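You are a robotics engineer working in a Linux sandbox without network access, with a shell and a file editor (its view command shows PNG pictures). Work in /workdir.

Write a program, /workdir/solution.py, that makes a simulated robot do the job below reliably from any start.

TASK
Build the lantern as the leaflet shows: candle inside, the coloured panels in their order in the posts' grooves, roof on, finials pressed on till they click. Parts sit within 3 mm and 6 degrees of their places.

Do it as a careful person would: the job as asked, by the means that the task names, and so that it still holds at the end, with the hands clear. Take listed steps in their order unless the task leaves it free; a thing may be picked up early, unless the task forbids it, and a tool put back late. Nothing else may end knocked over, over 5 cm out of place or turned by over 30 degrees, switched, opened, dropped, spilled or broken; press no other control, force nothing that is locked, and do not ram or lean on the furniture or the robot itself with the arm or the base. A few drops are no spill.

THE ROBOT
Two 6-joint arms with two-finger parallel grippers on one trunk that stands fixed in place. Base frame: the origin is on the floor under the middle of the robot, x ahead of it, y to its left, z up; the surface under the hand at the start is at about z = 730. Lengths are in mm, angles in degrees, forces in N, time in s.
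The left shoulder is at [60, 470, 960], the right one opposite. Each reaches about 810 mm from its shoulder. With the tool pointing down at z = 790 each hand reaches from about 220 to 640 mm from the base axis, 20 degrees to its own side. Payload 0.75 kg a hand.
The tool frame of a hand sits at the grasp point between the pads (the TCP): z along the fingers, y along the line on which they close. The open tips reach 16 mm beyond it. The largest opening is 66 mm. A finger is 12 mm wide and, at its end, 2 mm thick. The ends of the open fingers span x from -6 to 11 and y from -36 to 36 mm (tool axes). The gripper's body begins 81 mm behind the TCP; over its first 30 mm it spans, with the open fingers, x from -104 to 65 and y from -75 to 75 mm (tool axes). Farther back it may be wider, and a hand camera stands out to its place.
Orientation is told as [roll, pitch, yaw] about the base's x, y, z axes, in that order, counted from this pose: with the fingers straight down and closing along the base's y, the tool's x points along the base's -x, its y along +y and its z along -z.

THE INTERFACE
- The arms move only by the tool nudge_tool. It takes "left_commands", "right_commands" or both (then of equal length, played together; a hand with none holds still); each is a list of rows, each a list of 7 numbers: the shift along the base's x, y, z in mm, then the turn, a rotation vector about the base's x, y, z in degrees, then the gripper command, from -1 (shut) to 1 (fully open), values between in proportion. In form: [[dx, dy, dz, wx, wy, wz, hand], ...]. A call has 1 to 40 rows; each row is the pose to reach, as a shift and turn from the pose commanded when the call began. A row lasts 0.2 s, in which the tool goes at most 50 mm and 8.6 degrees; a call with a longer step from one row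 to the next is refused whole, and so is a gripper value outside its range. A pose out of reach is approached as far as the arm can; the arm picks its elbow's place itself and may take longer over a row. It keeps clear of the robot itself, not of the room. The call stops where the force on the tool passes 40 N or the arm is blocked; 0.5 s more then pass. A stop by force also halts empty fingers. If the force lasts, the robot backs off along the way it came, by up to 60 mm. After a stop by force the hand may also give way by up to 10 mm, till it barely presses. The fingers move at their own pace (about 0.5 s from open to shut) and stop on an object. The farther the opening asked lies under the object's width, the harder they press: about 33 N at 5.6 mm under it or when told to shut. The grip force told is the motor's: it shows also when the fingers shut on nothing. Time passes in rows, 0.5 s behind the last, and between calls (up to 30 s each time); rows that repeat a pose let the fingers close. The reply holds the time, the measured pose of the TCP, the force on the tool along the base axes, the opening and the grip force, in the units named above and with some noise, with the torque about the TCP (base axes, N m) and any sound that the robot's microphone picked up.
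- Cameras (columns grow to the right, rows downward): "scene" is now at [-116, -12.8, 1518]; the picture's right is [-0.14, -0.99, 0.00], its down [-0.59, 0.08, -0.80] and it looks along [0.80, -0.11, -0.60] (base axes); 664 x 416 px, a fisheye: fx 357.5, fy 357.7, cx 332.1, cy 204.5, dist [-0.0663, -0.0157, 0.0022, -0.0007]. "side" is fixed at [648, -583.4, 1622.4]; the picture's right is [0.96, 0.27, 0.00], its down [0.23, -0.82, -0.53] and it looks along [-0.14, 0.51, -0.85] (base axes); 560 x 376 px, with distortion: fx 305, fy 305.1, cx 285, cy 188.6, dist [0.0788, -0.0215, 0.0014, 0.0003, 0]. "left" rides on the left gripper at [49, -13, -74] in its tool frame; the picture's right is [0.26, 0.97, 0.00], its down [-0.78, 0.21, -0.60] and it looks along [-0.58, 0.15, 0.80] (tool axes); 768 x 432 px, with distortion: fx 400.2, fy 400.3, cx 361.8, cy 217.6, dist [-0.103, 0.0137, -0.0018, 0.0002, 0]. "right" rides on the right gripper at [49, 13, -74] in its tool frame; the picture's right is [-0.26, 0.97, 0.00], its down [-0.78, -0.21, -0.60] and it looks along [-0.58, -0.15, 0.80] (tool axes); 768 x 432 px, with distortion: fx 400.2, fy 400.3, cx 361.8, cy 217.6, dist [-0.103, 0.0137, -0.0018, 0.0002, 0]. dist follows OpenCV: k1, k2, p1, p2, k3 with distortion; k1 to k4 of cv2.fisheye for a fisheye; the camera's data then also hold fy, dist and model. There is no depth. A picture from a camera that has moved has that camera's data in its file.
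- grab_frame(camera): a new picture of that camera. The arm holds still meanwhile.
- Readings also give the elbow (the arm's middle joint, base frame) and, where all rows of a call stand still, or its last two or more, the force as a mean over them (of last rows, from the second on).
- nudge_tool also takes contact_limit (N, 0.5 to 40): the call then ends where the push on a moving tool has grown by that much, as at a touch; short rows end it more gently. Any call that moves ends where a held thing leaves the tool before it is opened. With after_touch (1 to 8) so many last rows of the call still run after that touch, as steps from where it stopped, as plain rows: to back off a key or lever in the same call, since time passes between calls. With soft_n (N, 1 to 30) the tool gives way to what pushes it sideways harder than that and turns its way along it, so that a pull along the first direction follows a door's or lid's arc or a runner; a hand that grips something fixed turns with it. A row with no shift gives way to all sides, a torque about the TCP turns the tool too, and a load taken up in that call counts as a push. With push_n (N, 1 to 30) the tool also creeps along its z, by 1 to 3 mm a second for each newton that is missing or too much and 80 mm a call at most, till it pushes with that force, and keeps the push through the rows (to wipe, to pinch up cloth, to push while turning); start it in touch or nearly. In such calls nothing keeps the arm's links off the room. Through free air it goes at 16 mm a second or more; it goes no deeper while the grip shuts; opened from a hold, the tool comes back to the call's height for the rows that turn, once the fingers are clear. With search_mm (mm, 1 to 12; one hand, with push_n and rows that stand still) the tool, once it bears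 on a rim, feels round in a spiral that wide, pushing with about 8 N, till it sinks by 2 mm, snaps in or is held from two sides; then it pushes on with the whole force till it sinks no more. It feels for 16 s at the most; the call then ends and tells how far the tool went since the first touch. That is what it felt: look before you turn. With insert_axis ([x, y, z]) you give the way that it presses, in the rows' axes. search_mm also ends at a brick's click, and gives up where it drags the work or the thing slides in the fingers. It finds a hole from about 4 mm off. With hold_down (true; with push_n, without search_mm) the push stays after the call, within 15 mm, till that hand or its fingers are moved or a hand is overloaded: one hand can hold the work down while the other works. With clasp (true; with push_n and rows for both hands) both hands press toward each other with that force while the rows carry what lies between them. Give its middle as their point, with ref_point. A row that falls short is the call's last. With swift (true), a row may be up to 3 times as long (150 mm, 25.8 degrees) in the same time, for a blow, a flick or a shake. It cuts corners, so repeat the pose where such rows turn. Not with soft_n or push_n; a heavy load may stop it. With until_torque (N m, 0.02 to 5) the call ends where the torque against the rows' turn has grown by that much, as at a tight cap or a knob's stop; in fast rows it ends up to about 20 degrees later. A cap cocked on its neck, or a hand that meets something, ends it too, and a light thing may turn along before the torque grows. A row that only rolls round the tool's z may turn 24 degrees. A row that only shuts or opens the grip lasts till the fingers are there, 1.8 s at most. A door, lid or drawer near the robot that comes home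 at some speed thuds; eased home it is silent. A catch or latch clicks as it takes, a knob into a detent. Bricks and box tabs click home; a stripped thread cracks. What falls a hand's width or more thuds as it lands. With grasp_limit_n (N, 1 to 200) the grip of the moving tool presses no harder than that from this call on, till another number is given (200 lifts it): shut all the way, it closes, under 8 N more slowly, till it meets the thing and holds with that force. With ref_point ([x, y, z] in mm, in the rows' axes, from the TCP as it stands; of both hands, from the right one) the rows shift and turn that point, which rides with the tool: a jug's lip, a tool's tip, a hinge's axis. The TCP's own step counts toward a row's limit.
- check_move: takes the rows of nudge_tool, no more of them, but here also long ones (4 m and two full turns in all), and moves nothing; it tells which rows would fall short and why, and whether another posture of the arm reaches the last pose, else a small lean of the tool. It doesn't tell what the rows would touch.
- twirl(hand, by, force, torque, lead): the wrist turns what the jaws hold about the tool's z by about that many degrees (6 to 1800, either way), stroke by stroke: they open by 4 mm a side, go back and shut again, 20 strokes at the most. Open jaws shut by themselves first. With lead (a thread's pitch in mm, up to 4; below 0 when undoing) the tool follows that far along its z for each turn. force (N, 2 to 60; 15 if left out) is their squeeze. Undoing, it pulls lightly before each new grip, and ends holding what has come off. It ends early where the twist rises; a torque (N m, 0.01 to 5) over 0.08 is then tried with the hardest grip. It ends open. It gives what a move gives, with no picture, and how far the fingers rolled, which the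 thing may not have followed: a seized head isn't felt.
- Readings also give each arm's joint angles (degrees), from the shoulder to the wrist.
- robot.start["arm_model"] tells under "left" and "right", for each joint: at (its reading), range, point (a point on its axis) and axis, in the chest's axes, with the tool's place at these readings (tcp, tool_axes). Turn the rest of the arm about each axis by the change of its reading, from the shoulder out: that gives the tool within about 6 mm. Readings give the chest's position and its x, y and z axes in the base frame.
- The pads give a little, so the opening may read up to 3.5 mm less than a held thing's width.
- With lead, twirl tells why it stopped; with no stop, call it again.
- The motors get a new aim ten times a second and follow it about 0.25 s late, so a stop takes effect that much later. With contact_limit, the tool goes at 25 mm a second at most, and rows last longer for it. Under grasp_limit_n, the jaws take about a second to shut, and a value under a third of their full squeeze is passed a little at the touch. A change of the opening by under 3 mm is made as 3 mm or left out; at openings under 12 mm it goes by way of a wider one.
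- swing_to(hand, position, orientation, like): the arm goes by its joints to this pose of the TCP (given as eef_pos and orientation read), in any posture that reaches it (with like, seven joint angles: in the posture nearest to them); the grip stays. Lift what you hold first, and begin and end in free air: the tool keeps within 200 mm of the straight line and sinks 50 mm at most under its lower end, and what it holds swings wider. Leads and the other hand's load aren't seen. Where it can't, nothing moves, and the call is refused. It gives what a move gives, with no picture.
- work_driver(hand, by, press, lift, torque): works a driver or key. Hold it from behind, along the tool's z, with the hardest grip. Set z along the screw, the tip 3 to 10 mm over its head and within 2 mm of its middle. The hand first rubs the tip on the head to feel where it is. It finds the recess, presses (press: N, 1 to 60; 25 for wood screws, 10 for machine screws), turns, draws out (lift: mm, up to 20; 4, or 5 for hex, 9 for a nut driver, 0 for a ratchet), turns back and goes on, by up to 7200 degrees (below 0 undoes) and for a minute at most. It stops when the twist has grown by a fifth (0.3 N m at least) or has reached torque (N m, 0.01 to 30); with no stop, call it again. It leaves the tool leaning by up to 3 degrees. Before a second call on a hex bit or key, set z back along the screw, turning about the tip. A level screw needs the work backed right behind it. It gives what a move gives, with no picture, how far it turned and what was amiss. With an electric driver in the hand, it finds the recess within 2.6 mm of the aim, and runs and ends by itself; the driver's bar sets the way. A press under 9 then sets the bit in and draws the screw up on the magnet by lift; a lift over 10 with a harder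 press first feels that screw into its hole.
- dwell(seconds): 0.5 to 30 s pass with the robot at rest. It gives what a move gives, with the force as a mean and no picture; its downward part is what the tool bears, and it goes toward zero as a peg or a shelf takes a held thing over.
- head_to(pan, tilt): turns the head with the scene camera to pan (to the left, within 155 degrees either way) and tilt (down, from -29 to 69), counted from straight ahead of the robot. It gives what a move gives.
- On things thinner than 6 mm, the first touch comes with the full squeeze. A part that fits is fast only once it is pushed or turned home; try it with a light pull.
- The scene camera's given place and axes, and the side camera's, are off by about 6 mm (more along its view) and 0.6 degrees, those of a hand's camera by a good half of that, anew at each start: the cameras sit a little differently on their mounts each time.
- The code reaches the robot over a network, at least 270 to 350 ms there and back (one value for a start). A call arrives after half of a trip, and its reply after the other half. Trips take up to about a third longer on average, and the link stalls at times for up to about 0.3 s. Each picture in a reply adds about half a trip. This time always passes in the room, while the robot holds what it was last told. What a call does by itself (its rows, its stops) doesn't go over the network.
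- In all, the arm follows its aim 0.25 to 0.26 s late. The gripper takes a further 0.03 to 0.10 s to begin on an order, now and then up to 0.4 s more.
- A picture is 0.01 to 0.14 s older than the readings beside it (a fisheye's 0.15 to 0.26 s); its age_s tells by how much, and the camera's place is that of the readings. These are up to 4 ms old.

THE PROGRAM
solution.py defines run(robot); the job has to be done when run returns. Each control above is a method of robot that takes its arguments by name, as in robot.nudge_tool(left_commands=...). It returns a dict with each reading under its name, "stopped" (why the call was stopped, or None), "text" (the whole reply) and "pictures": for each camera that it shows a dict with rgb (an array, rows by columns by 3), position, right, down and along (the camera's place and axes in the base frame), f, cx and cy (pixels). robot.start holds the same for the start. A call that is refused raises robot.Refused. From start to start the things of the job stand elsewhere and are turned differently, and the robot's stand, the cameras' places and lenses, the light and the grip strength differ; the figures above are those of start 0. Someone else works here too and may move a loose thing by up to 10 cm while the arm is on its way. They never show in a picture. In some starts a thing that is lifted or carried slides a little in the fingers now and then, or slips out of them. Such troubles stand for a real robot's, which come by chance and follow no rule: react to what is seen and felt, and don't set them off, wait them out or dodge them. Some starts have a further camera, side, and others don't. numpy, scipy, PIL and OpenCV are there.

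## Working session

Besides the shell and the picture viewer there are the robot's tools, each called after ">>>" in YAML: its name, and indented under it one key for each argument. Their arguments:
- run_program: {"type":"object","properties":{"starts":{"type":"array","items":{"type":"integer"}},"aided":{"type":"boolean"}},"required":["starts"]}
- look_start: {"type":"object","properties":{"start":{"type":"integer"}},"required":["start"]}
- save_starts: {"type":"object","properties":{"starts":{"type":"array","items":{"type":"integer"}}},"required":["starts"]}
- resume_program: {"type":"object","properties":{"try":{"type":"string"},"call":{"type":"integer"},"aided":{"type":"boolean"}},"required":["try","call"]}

Start 0 reads:
time: 0.0
left_eef_pos: [394.4, 138.7, 966.6]
left_orientation: [0.6, 0.5, 0.0]
left_contact_force: [-0.2, 0.4, -0.6]
left_wrist_torque: [0.0, -0.06, -0.02]
left_opening: 66.0
left_finger_force: 0.1
left_joint angles: [44.7, 24.1, 0.0, 74.2, 0.0, 82.5, 44.7]
left_elbow: [186.2, 345.9, 1210.0]
right_eef_pos: [378.6, -177.1, 998.4]
right_orientation: [-0.5, 0.5, 0.1]
right_contact_force: [0.2, -0.6, -0.4]
right_wrist_torque: [-0.01, 0.0, 0.03]
right_opening: 66.0
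right_finger_force: 0.1
right_joint angles: [42.6, 15.4, 0.0, 81.3, 0.0, 84.0, 42.5]
right_elbow: [161.0, -377.0, 1233.0]
chest position: [-0.1, -0.1, 960.0]
chest axes: [[1.0, 0.0004, 0.0], [-0.0004, 1.0, 0.0], [0.0, 0.0, 1.0]]
head pan, tilt: [-8.0, 36.6]
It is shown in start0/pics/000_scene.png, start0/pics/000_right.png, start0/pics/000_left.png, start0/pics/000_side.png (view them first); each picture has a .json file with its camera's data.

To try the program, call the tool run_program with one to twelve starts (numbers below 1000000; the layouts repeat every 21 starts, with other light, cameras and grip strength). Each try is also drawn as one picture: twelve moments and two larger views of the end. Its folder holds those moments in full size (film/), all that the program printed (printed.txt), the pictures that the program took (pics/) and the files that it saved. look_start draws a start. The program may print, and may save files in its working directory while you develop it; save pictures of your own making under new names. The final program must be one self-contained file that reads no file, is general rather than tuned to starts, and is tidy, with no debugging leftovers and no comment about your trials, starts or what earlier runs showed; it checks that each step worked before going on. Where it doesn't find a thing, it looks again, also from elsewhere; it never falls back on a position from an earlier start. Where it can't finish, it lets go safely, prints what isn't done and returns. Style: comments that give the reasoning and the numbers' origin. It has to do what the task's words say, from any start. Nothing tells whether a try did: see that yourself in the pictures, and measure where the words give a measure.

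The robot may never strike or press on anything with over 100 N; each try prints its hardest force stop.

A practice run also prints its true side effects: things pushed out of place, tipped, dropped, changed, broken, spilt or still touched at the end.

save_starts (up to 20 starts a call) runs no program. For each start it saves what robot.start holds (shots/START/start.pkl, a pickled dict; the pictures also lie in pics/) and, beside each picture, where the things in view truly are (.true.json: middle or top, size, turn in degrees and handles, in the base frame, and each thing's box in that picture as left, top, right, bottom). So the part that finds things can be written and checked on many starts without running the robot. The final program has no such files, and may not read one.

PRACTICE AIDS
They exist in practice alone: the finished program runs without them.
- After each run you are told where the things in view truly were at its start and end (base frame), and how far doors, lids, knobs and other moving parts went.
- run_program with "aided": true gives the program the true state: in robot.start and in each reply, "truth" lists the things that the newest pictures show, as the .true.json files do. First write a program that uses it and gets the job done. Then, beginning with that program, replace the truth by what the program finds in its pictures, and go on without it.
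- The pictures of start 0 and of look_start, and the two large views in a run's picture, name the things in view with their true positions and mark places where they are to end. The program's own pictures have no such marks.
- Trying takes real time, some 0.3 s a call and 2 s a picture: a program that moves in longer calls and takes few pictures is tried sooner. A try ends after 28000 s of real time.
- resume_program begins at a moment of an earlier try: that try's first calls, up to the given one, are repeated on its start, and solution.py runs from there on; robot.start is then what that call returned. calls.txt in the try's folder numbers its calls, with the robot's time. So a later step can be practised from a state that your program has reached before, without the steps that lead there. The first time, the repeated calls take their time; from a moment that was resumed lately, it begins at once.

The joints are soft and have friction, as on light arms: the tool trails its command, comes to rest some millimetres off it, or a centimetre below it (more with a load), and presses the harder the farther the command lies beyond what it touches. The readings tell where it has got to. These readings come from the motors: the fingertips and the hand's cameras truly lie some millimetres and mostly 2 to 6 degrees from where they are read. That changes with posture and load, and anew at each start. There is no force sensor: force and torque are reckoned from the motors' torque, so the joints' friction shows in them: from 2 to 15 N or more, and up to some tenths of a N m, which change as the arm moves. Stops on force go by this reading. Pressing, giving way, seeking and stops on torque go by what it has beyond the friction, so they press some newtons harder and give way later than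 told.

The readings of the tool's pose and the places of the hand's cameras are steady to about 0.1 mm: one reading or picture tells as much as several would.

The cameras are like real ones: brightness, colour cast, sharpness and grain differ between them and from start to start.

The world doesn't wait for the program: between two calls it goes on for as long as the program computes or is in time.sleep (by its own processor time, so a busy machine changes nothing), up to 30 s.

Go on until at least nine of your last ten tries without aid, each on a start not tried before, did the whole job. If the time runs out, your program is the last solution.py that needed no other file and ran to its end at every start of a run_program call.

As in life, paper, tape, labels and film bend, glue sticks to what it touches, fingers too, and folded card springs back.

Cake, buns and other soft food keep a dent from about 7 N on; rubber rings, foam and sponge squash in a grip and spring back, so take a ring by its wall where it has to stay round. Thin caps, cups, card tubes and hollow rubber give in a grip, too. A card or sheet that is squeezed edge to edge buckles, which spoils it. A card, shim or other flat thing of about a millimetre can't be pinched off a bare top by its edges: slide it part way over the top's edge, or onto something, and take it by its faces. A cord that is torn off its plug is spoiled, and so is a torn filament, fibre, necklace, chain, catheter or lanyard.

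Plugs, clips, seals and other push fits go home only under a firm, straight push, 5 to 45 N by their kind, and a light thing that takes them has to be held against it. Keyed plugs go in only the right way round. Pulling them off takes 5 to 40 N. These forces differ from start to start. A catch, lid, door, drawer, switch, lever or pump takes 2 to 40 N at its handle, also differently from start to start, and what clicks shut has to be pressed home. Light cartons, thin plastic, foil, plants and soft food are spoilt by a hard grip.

```bash
cd /workdir; ls -laR . | head -60; nproc; free -g; python3 -c "import cv2, numpy, scipy, PIL; print(cv2.__version__, numpy.__version__, scipy.__version__, PIL.__version__)"; python3 --version
```

```text
.:
total 16
drwxr-xr-x  4 agent agent 4096 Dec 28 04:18 .
drwxr-xr-x 22 root  root  4096 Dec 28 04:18 ..
drwxr-xr-x  2 agent agent 4096 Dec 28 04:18 pics
drwxr-xr-x  3 agent agent 4096 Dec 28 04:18 start0

./pics:
total 8
drwxr-xr-x 2 agent agent 4096 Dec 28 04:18 .
drwxr-xr-x 4 agent agent 4096 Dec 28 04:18 ..

./start0:
total 12
drwxr-xr-x 3 agent agent 4096 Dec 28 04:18 .
drwxr-xr-x 4 agent agent 4096 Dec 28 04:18 ..
drwxr-xr-x 2 agent agent 4096 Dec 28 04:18 pics

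./start0/pics:
total 1424
drwxr-xr-x 2 agent agent   4096 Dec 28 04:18 .
drwxr-xr-x 3 agent agent   4096 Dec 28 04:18 ..
-rw-r--r-- 1 agent agent    274 Jan  1  1970 000_left.json
-rw-r--r-- 1 agent agent 412301 Jan  1  1970 000_left.png
-rw-r--r-- 1 agent agent    275 Jan  1  1970 000_right.json
-rw-r--r-- 1 agent agent 424262 Jan  1  1970 000_right.png
-rw-r--r-- 1 agent agent    276 Jan  1  1970 000_scene.json
-rw-r--r-- 1 agent agent 291786 Jan  1  1970 000_scene.png
-rw-r--r-- 1 agent agent    274 Jan  1  1970 000_side.json
-rw-r--r-- 1 agent agent 298564 Jan  1  1970 000_side.png
2
               total        used        free      shared  buff/cache   available
Mem:               3           0           3           0           0           3
Swap:              0           0           0
4.12.0 2.3.5 1.16.1 12.3.0
Python 3.13.15
```

View /workdir/start0/pics/000_scene.png

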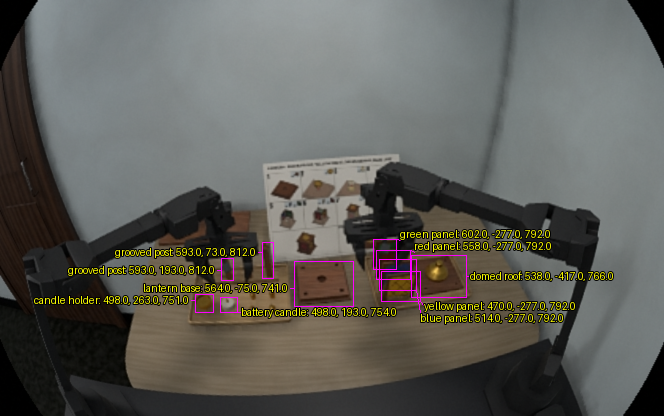

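View /workdir/start0/pics/000_right.png

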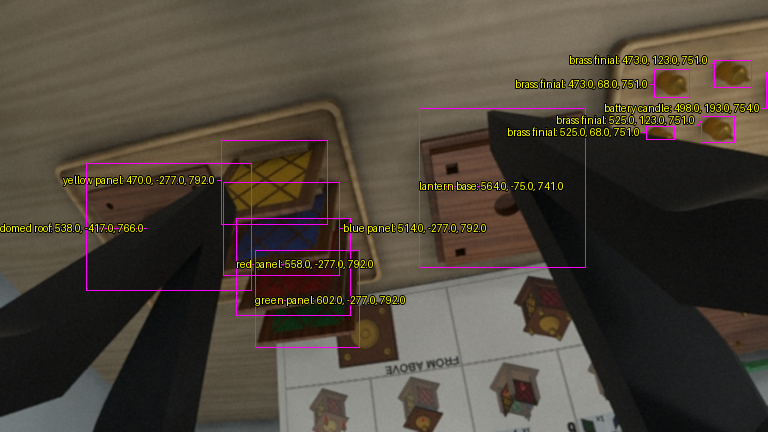

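View /workdir/start0/pics/000_left.png

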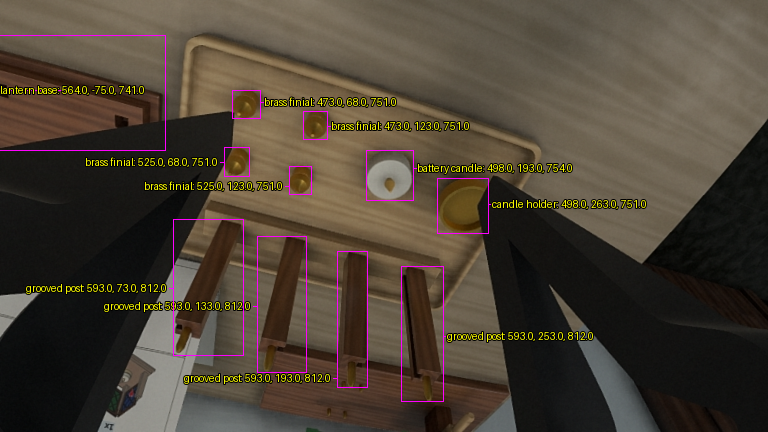

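View /workdir/start0/pics/000_side.png

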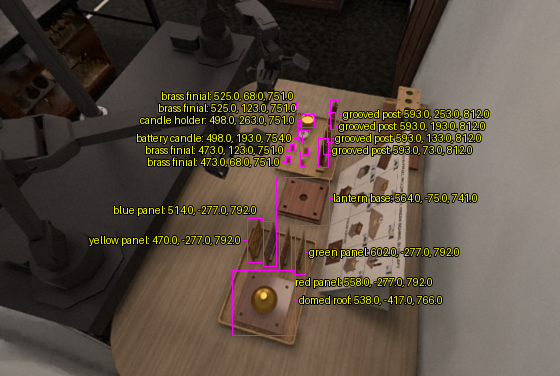

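>>> save_starts:
  starts: [0,1,2,3,4,5,6,7,8,9,10,11,12,13,14,15,16,17,18,19]

```text
shots/0: start.pkl, pics/000_scene.true.json, pics/000_right.true.json, pics/000_left.true.json, pics/000_side.true.json
shots/1: start.pkl, pics/000_scene.true.json, pics/000_right.true.json, pics/000_left.true.json, pics/000_side.true.json
shots/2: start.pkl, pics/000_scene.true.json, pics/000_right.true.json, pics/000_left.true.json, pics/000_side.true.json
shots/3: start.pkl, pics/000_scene.true.json, pics/000_right.true.json, pics/000_left.true.json, pics/000_side.true.json
shots/4: start.pkl, pics/000_scene.true.json, pics/000_right.true.json, pics/000_left.true.json, pics/000_side.true.json
shots/5: start.pkl, pics/000_scene.true.json, pics/000_right.true.json, pics/000_left.true.json, pics/000_side.true.json
shots/6: start.pkl, pics/000_scene.true.json, pics/000_right.true.json, pics/000_left.true.json, pics/000_side.true.json
shots/7: start.pkl, pics/000_scene.true.json, pics/000_right.true.json, pics/000_left.true.json, pics/000_side.true.json
shots/8: start.pkl, pics/000_scene.true.json, pics/000_right.true.json, pics/000_left.true.json, pics/000_side.true.json
shots/9: start.pkl, pics/000_scene.true.json, pics/000_right.true.json, pics/000_left.true.json, pics/000_side.true.json
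shots/10: start.pkl, pics/000_scene.true.json, pics/000_right.true.json, pics/000_left.true.json, pics/000_side.true.json
shots/11: start.pkl, pics/000_scene.true.json, pics/000_right.true.json, pics/000_left.true.json, pics/000_side.true.json
shots/12: start.pkl, pics/000_scene.true.json, pics/000_right.true.json, pics/000_left.true.json, pics/000_side.true.json
shots/13: start.pkl, pics/000_scene.true.json, pics/000_right.true.json, pics/000_left.true.json, pics/000_side.true.json
shots/14: start.pkl, pics/000_scene.true.json, pics/000_right.true.json, pics/000_left.true.json, pics/000_side.true.json
shots/15: start.pkl, pics/000_scene.true.json, pics/000_right.true.json, pics/000_left.true.json, pics/000_side.true.json
shots/16: start.pkl, pics/000_scene.true.json, pics/000_right.true.json, pics/000_left.true.json, pics/000_side.true.json
shots/17: start.pkl, pics/000_scene.true.json, pics/000_right.true.json, pics/000_left.true.json, pics/000_side.true.json
shots/18: start.pkl, pics/000_scene.true.json, pics/000_right.true.json, pics/000_left.true.json, pics/000_side.true.json
shots/19: start.pkl, pics/000_scene.true.json, pics/000_right.true.json, pics/000_left.true.json, pics/000_side.true.json
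```

```bash
cd /workdir; cat start0/pics/*.json; ls -R shots | head -40
```

```text
{"position": [347.7, 125.9, 1041.1], "right": [-0.2566, 0.9664, 0.0109], "down": [0.7802, 0.2005, 0.5925], "along": [0.5704, 0.1605, -0.8056], "f": 400.2, "cx": 361.8, "cy": 217.6, "fy": 400.3, "dist": [-0.103, 0.0137, -0.0018, 0.0002, 0], "model": "radial", "age_s": 0.051}{"position": [329.8, -164.4, 1072.3], "right": [0.2543, 0.9671, -0.0107], "down": [0.7807, -0.1987, 0.5926], "along": [0.5709, -0.159, -0.8055], "f": 400.2, "cx": 361.8, "cy": 217.6, "fy": 400.3, "dist": [-0.103, 0.0137, -0.0018, 0.0002, 0], "model": "radial", "age_s": 0.02}{"position": [-116.0, -12.8, 1518.0], "right": [-0.1388, -0.9903, 0.0], "down": [-0.5901, 0.0827, -0.8031], "along": [0.7953, -0.1114, -0.5958], "f": 357.5, "cx": 332.1, "cy": 204.5, "fy": 357.7, "dist": [-0.0663, -0.0157, 0.0022, -0.0007], "model": "fisheye", "age_s": 0.201}{"position": [648.0, -583.4, 1622.4], "right": [0.9625, 0.2713, 0.0], "down": [0.2303, -0.8169, -0.5287], "along": [-0.1435, 0.5089, -0.8488], "f": 305.0, "cx": 285.0, "cy": 188.6, "fy": 305.1, "dist": [0.0788, -0.0215, 0.0014, 0.0003, 0], "model": "radial", "age_s": 0.058}shots:
0
1
10
11
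12
13
14
15
16
17
18
19
2
3
4
5
6
7
8
9

shots/0:
pics
start.pkl

shots/0/pics:
000_left.json
000_left.png
000_left.true.json
000_right.json
000_right.png
000_right.true.json
000_scene.json
000_scene.png
000_scene.true.json
000_side.json
000_side.png
000_side.true.json
```

>>> save_starts:
  starts: [20,21,22,23,24,25,26,27,28,29,30,31,32,33,34,35,36,37,38,39]

```text
shots/20: start.pkl, pics/000_scene.true.json, pics/000_right.true.json, pics/000_left.true.json, pics/000_side.true.json
shots/21: start.pkl, pics/000_scene.true.json, pics/000_right.true.json, pics/000_left.true.json, pics/000_side.true.json
shots/22: start.pkl, pics/000_scene.true.json, pics/000_right.true.json, pics/000_left.true.json, pics/000_side.true.json
shots/23: start.pkl, pics/000_scene.true.json, pics/000_right.true.json, pics/000_left.true.json, pics/000_side.true.json
shots/24: start.pkl, pics/000_scene.true.json, pics/000_right.true.json, pics/000_left.true.json, pics/000_side.true.json
shots/25: start.pkl, pics/000_scene.true.json, pics/000_right.true.json, pics/000_left.true.json, pics/000_side.true.json
shots/26: start.pkl, pics/000_scene.true.json, pics/000_right.true.json, pics/000_left.true.json, pics/000_side.true.json
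shots/27: start.pkl, pics/000_scene.true.json, pics/000_right.true.json, pics/000_left.true.json, pics/000_side.true.json
shots/28: start.pkl, pics/000_scene.true.json, pics/000_right.true.json, pics/000_left.true.json, pics/000_side.true.json
shots/29: start.pkl, pics/000_scene.true.json, pics/000_right.true.json, pics/000_left.true.json, pics/000_side.true.json
shots/30: start.pkl, pics/000_scene.true.json, pics/000_right.true.json, pics/000_left.true.json, pics/000_side.true.json
shots/31: start.pkl, pics/000_scene.true.json, pics/000_right.true.json, pics/000_left.true.json, pics/000_side.true.json
shots/32: start.pkl, pics/000_scene.true.json, pics/000_right.true.json, pics/000_left.true.json, pics/000_side.true.json
shots/33: start.pkl, pics/000_scene.true.json, pics/000_right.true.json, pics/000_left.true.json, pics/000_side.true.json
shots/34: start.pkl, pics/000_scene.true.json, pics/000_right.true.json, pics/000_left.true.json, pics/000_side.true.json
shots/35: start.pkl, pics/000_scene.true.json, pics/000_right.true.json, pics/000_left.true.json, pics/000_side.true.json
shots/36: start.pkl, pics/000_scene.true.json, pics/000_right.true.json, pics/000_left.true.json, pics/000_side.true.json
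shots/37: start.pkl, pics/000_scene.true.json, pics/000_right.true.json, pics/000_left.true.json, pics/000_side.true.json
shots/38: start.pkl, pics/000_scene.true.json, pics/000_right.true.json, pics/000_left.true.json, pics/000_side.true.json
shots/39: start.pkl, pics/000_scene.true.json, pics/000_right.true.json, pics/000_left.true.json, pics/000_side.true.json
```

```bash
cd /workdir; cat shots/0/pics/000_side.true.json | python3 -c "
import json,sys
d=json.load(sys.stdin)
if isinstance(d,dict):
    for k,v in d.items():
        print(k)
        if isinstance(v,list):
            for x in v: print('  ',x)
        else: print(v)
else:
    for x in d: print(x)
"
python3 -c "
import pickle
d=pickle.load(open('shots/0/start.pkl','rb'))
for k,v in d.items():
    if k=='pictures':
        for c,p in v.items(): print(c,{a:(b if a!='rgb' else b.shape) for a,b in p.items()})
    else: print(k,':',v)
"
```

```text
time_s
0.0
things
   {'name': 'lantern base', 'centre': [564.0, -75.0, 741.0], 'size': [148.0, 148.0, 22.0], 'yaw': -90.0, 'tilt': 0, 'foot_top_z': [730.0, 752.0], 'box': [276, 177, 329, 225]}
   {'name': 'candle holder', 'centre': [498.0, 263.0, 751.0], 'size': [48.0, 48.0, 31.0], 'yaw': -90.0, 'tilt': 0, 'foot_top_z': [736.0, 767.0], 'box': [301, 114, 314, 127]}
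   {'name': 'battery candle', 'centre': [498.0, 193.0, 754.0], 'size': [38.0, 38.0, 36.0], 'yaw': -90.0, 'tilt': 0, 'foot_top_z': [736.0, 772.0], 'box': [298, 130, 309, 141]}
   {'name': 'grooved post', 'centre': [593.0, 253.0, 812.0], 'size': [18.0, 18.0, 147.0], 'yaw': -90.0, 'tilt': 0, 'foot_top_z': [739.0, 886.0], 'box': [330, 100, 339, 129]}
   {'name': 'red panel', 'centre': [558.0, -277.0, 792.0], 'size': [90.0, 4.0, 113.0], 'yaw': -90.0, 'tilt': 2, 'foot_top_z': [736.0, 849.0], 'box': [279, 225, 291, 270]}
   {'name': 'grooved post', 'centre': [593.0, 193.0, 812.0], 'size': [18.0, 18.0, 147.0], 'yaw': 0.0, 'tilt': 0, 'foot_top_z': [739.0, 886.0], 'box': [327, 112, 335, 142]}
   {'name': 'yellow panel', 'centre': [470.0, -277.0, 792.0], 'size': [90.0, 4.0, 113.0], 'yaw': -90.0, 'tilt': 2, 'foot_top_z': [736.0, 849.0], 'box': [247, 218, 263, 262]}
   {'name': 'grooved post', 'centre': [593.0, 133.0, 812.0], 'size': [18.0, 18.0, 147.0], 'yaw': 0.0, 'tilt': 0, 'foot_top_z': [739.0, 886.0], 'box': [323, 125, 331, 154]}
   {'name': 'green panel', 'centre': [602.0, -277.0, 792.0], 'size': [90.0, 4.0, 113.0], 'yaw': -90.0, 'tilt': 2, 'foot_top_z': [736.0, 849.0], 'box': [295, 229, 305, 274]}
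   {'name': 'grooved post', 'centre': [593.0, 73.0, 812.0], 'size': [18.0, 18.0, 147.0], 'yaw': -90.0, 'tilt': 0, 'foot_top_z': [739.0, 886.0], 'box': [318, 138, 328, 167]}
   {'name': 'blue panel', 'centre': [514.0, -277.0, 792.0], 'size': [90.0, 4.0, 113.0], 'yaw': -90.0, 'tilt': 2, 'foot_top_z': [736.0, 849.0], 'box': [263, 221, 276, 266]}
   {'name': 'domed roof', 'centre': [538.0, -417.0, 766.0], 'size': [138.0, 138.0, 60.0], 'yaw': -90.0, 'tilt': 0, 'foot_top_z': [736.0, 796.0], 'box': [232, 270, 295, 335]}
   {'name': 'brass finial', 'centre': [473.0, 123.0, 751.0], 'size': [18.0, 18.0, 31.0], 'yaw': -90.0, 'tilt': 0, 'foot_top_z': [736.0, 767.0], 'box': [290, 144, 294, 151]}
   {'name': 'brass finial', 'centre': [473.0, 68.0, 751.0], 'size': [18.0, 18.0, 31.0], 'yaw': -90.0, 'tilt': 0, 'foot_top_z': [736.0, 767.0], 'box': [286, 156, 290, 163]}
   {'name': 'brass finial', 'centre': [525.0, 123.0, 751.0], 'size': [18.0, 18.0, 31.0], 'yaw': -90.0, 'tilt': 0, 'foot_top_z': [736.0, 767.0], 'box': [303, 147, 308, 154]}
   {'name': 'brass finial', 'centre': [525.0, 68.0, 751.0], 'size': [18.0, 18.0, 31.0], 'yaw': -90.0, 'tilt': 0, 'foot_top_z': [736.0, 767.0], 'box': [300, 159, 305, 166]}
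stopped : None
text : time: 0.0
left_eef_pos: [394.4, 138.7, 966.6]
left_orientation: [0.6, 0.5, 0.0]
left_contact_force: [-0.2, 0.4, -0.6]
left_wrist_torque: [0.0, -0.06, -0.02]
left_opening: 66.0
left_finger_force: 0.1
left_joint angles: [44.7, 24.1, 0.0, 74.2, 0.0, 82.5, 44.7]
left_elbow: [186.2, 345.9, 1210.0]
right_eef_pos: [378.6, -177.1, 998.4]
right_orientation: [-0.5, 0.5, 0.1]
right_contact_force: [0.2, -0.6, -0.4]
right_wrist_torque: [-0.01, 0.0, 0.03]
right_opening: 66.0
right_finger_force: 0.1
right_joint angles: [42.6, 15.4, 0.0, 81.3, 0.0, 84.0, 42.5]
right_elbow: [161.0, -377.0, 1233.0]
chest position: [-0.1, -0.1, 960.0]
chest axes: [[1.0, 0.0004, 0.0], [-0.0004, 1.0, 0.0], [0.0, 0.0, 1.0]]
head pan, tilt: [-8.0, 36.6]
time : 0.0
left_eef_pos : [394.4, 138.7, 966.6]
left_orientation : [0.6, 0.5, 0.0]
left_contact_force : [-0.2, 0.4, -0.6]
left_wrist_torque : [0.0, -0.06, -0.02]
left_opening : 66.0
left_finger_force : 0.1
left_joint angles : [44.7, 24.1, 0.0, 74.2, 0.0, 82.5, 44.7]
left_elbow : [186.2, 345.9, 1210.0]
right_eef_pos : [378.6, -177.1, 998.4]
right_orientation : [-0.5, 0.5, 0.1]
right_contact_force : [0.2, -0.6, -0.4]
right_wrist_torque : [-0.01, 0.0, 0.03]
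right_opening : 66.0
right_finger_force : 0.1
right_joint angles : [42.6, 15.4, 0.0, 81.3, 0.0, 84.0, 42.5]
right_elbow : [161.0, -377.0, 1233.0]
chest position : [-0.1, -0.1, 960.0]
chest axes : [[1.0, 0.0004, 0.0], [-0.0004, 1.0, 0.0], [0.0, 0.0, 1.0]]
head pan, tilt : [-8.0, 36.6]
scene {'position': array([-116. ,  -12.8, 1518. ]), 'right': array([-0.1388, -0.9903,  0.    ]), 'down': array([-0.5901,  0.0827, -0.8031]), 'along': array([ 0.7953, -0.1114, -0.5958]), 'f': 357.5, 'cx': 332.1, 'cy': 204.5, 'fy': 357.7, 'dist': array([-0.0663, -0.0157,  0.0022, -0.0007]), 'model': 'fisheye', 'age_s': 0.201, 'rgb': (416, 664, 3)}
right {'position': array([ 329.8, -164.4, 1072.3]), 'right': array([ 0.2543,  0.9671, -0.0107]), 'down': array([ 0.7807, -0.1987,  0.5926]), 'along': array([ 0.5709, -0.159 , -0.8055]), 'f': 400.2, 'cx': 361.8, 'cy': 217.6, 'fy': 400.3, 'dist': array([-0.103 ,  0.0137, -0.0018,  0.0002,  0.    ]), 'model': 'radial', 'age_s': 0.02, 'rgb': (432, 768, 3)}
left {'position': array([ 347.7,  125.9, 1041.1]), 'right': array([-0.2566,  0.9664,  0.0109]), 'down': array([0.7802, 0.2005, 0.5925]), 'along': array([ 0.5704,  0.1605, -0.8056]), 'f': 400.2, 'cx': 361.8, 'cy': 217.6, 'fy': 400.3, 'dist': array([-0.103 ,  0.0137, -0.0018,  0.0002,  0.    ]), 'model': 'radial', 'age_s': 0.051, 'rgb': (432, 768, 3)}
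side {'position': array([ 648. , -583.4, 1622.4]), 'right': array([0.9625, 0.2713, 0.    ]), 'down': array([ 0.2303, -0.8169, -0.5287]), 'along': array([-0.1435,  0.5089, -0.8488]), 'f': 305.0, 'cx': 285.0, 'cy': 188.6, 'fy': 305.1, 'dist': array([ 0.0788, -0.0215,  0.0014,  0.0003,  0.    ]), 'model': 'radial', 'age_s': 0.058, 'rgb': (376, 560, 3)}
arm_model : {'left': {'at': [44.74, 24.11, 0.0, 74.19, -0.03, 82.49, 44.72], 'range': [[-175.0, 175.0], [-104.0, 70.0], [0.0, 0.0], [2.0, 178.0], [-175.0, 175.0], [-105.0, 126.0], [-175.0, 175.0]], 'point': [[60.0, 470.0, -48.0], [60.0, 470.0, 0.0], [60.0, 470.0, 0.0], [185.6, 345.5, 249.5], [326.2, 206.2, 220.7], [396.5, 136.5, 206.2], [395.5, 137.6, 101.5]], 'axis': [[0.0, 0.0, -1.0], [0.7039, 0.7103, 0.0], [0.0, 0.0, 0.0], [0.7039, 0.7103, 0.0], [-0.7028, 0.6966, 0.1443], [0.704, 0.7102, 0.0005], [0.0095, -0.0101, 0.9999]], 'slides': [False, False, False, False, False, False, False], 'tcp': [394.7, 138.5, 6.5], 'tool_axes': [[-1.0, -0.0005, 0.0087], [-0.0004, 0.9999, 0.0101], [-0.0087, 0.0101, -0.9999]]}, 'right': {'at': [42.59, 15.41, 0.0, 81.32, 0.01, 83.98, 42.46], 'range': [[-175.0, 175.0], [-104.0, 70.0], [0.0, 0.0], [2.0, 178.0], [-175.0, 175.0], [-105.0, 126.0], [-175.0, 175.0]], 'point': [[60.0, -470.0, -48.1], [60.0, -470.0, 0.0], [60.0, -470.0, 0.0], [161.0, -377.2, 273.4], [307.2, -242.8, 249.9], [380.3, -175.6, 238.2], [379.3, -176.4, 133.5]], 'axis': [[0.0, 0.0, 1.0], [-0.6767, 0.7362, 0.0], [0.0, 0.0, 0.0], [-0.6767, 0.7362, 0.0], [0.7311, 0.6721, -0.1172], [-0.6767, 0.7362, 0.0002], [-0.0093, -0.0082, -0.9999]], 'slides': [False, False, False, False, False, False, False], 'tcp': [378.5, -177.2, 38.5], 'tool_axes': [[-1.0, -0.0014, 0.0085], [-0.0015, 1.0, -0.0082], [-0.0085, -0.0082, -0.9999]]}}
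```

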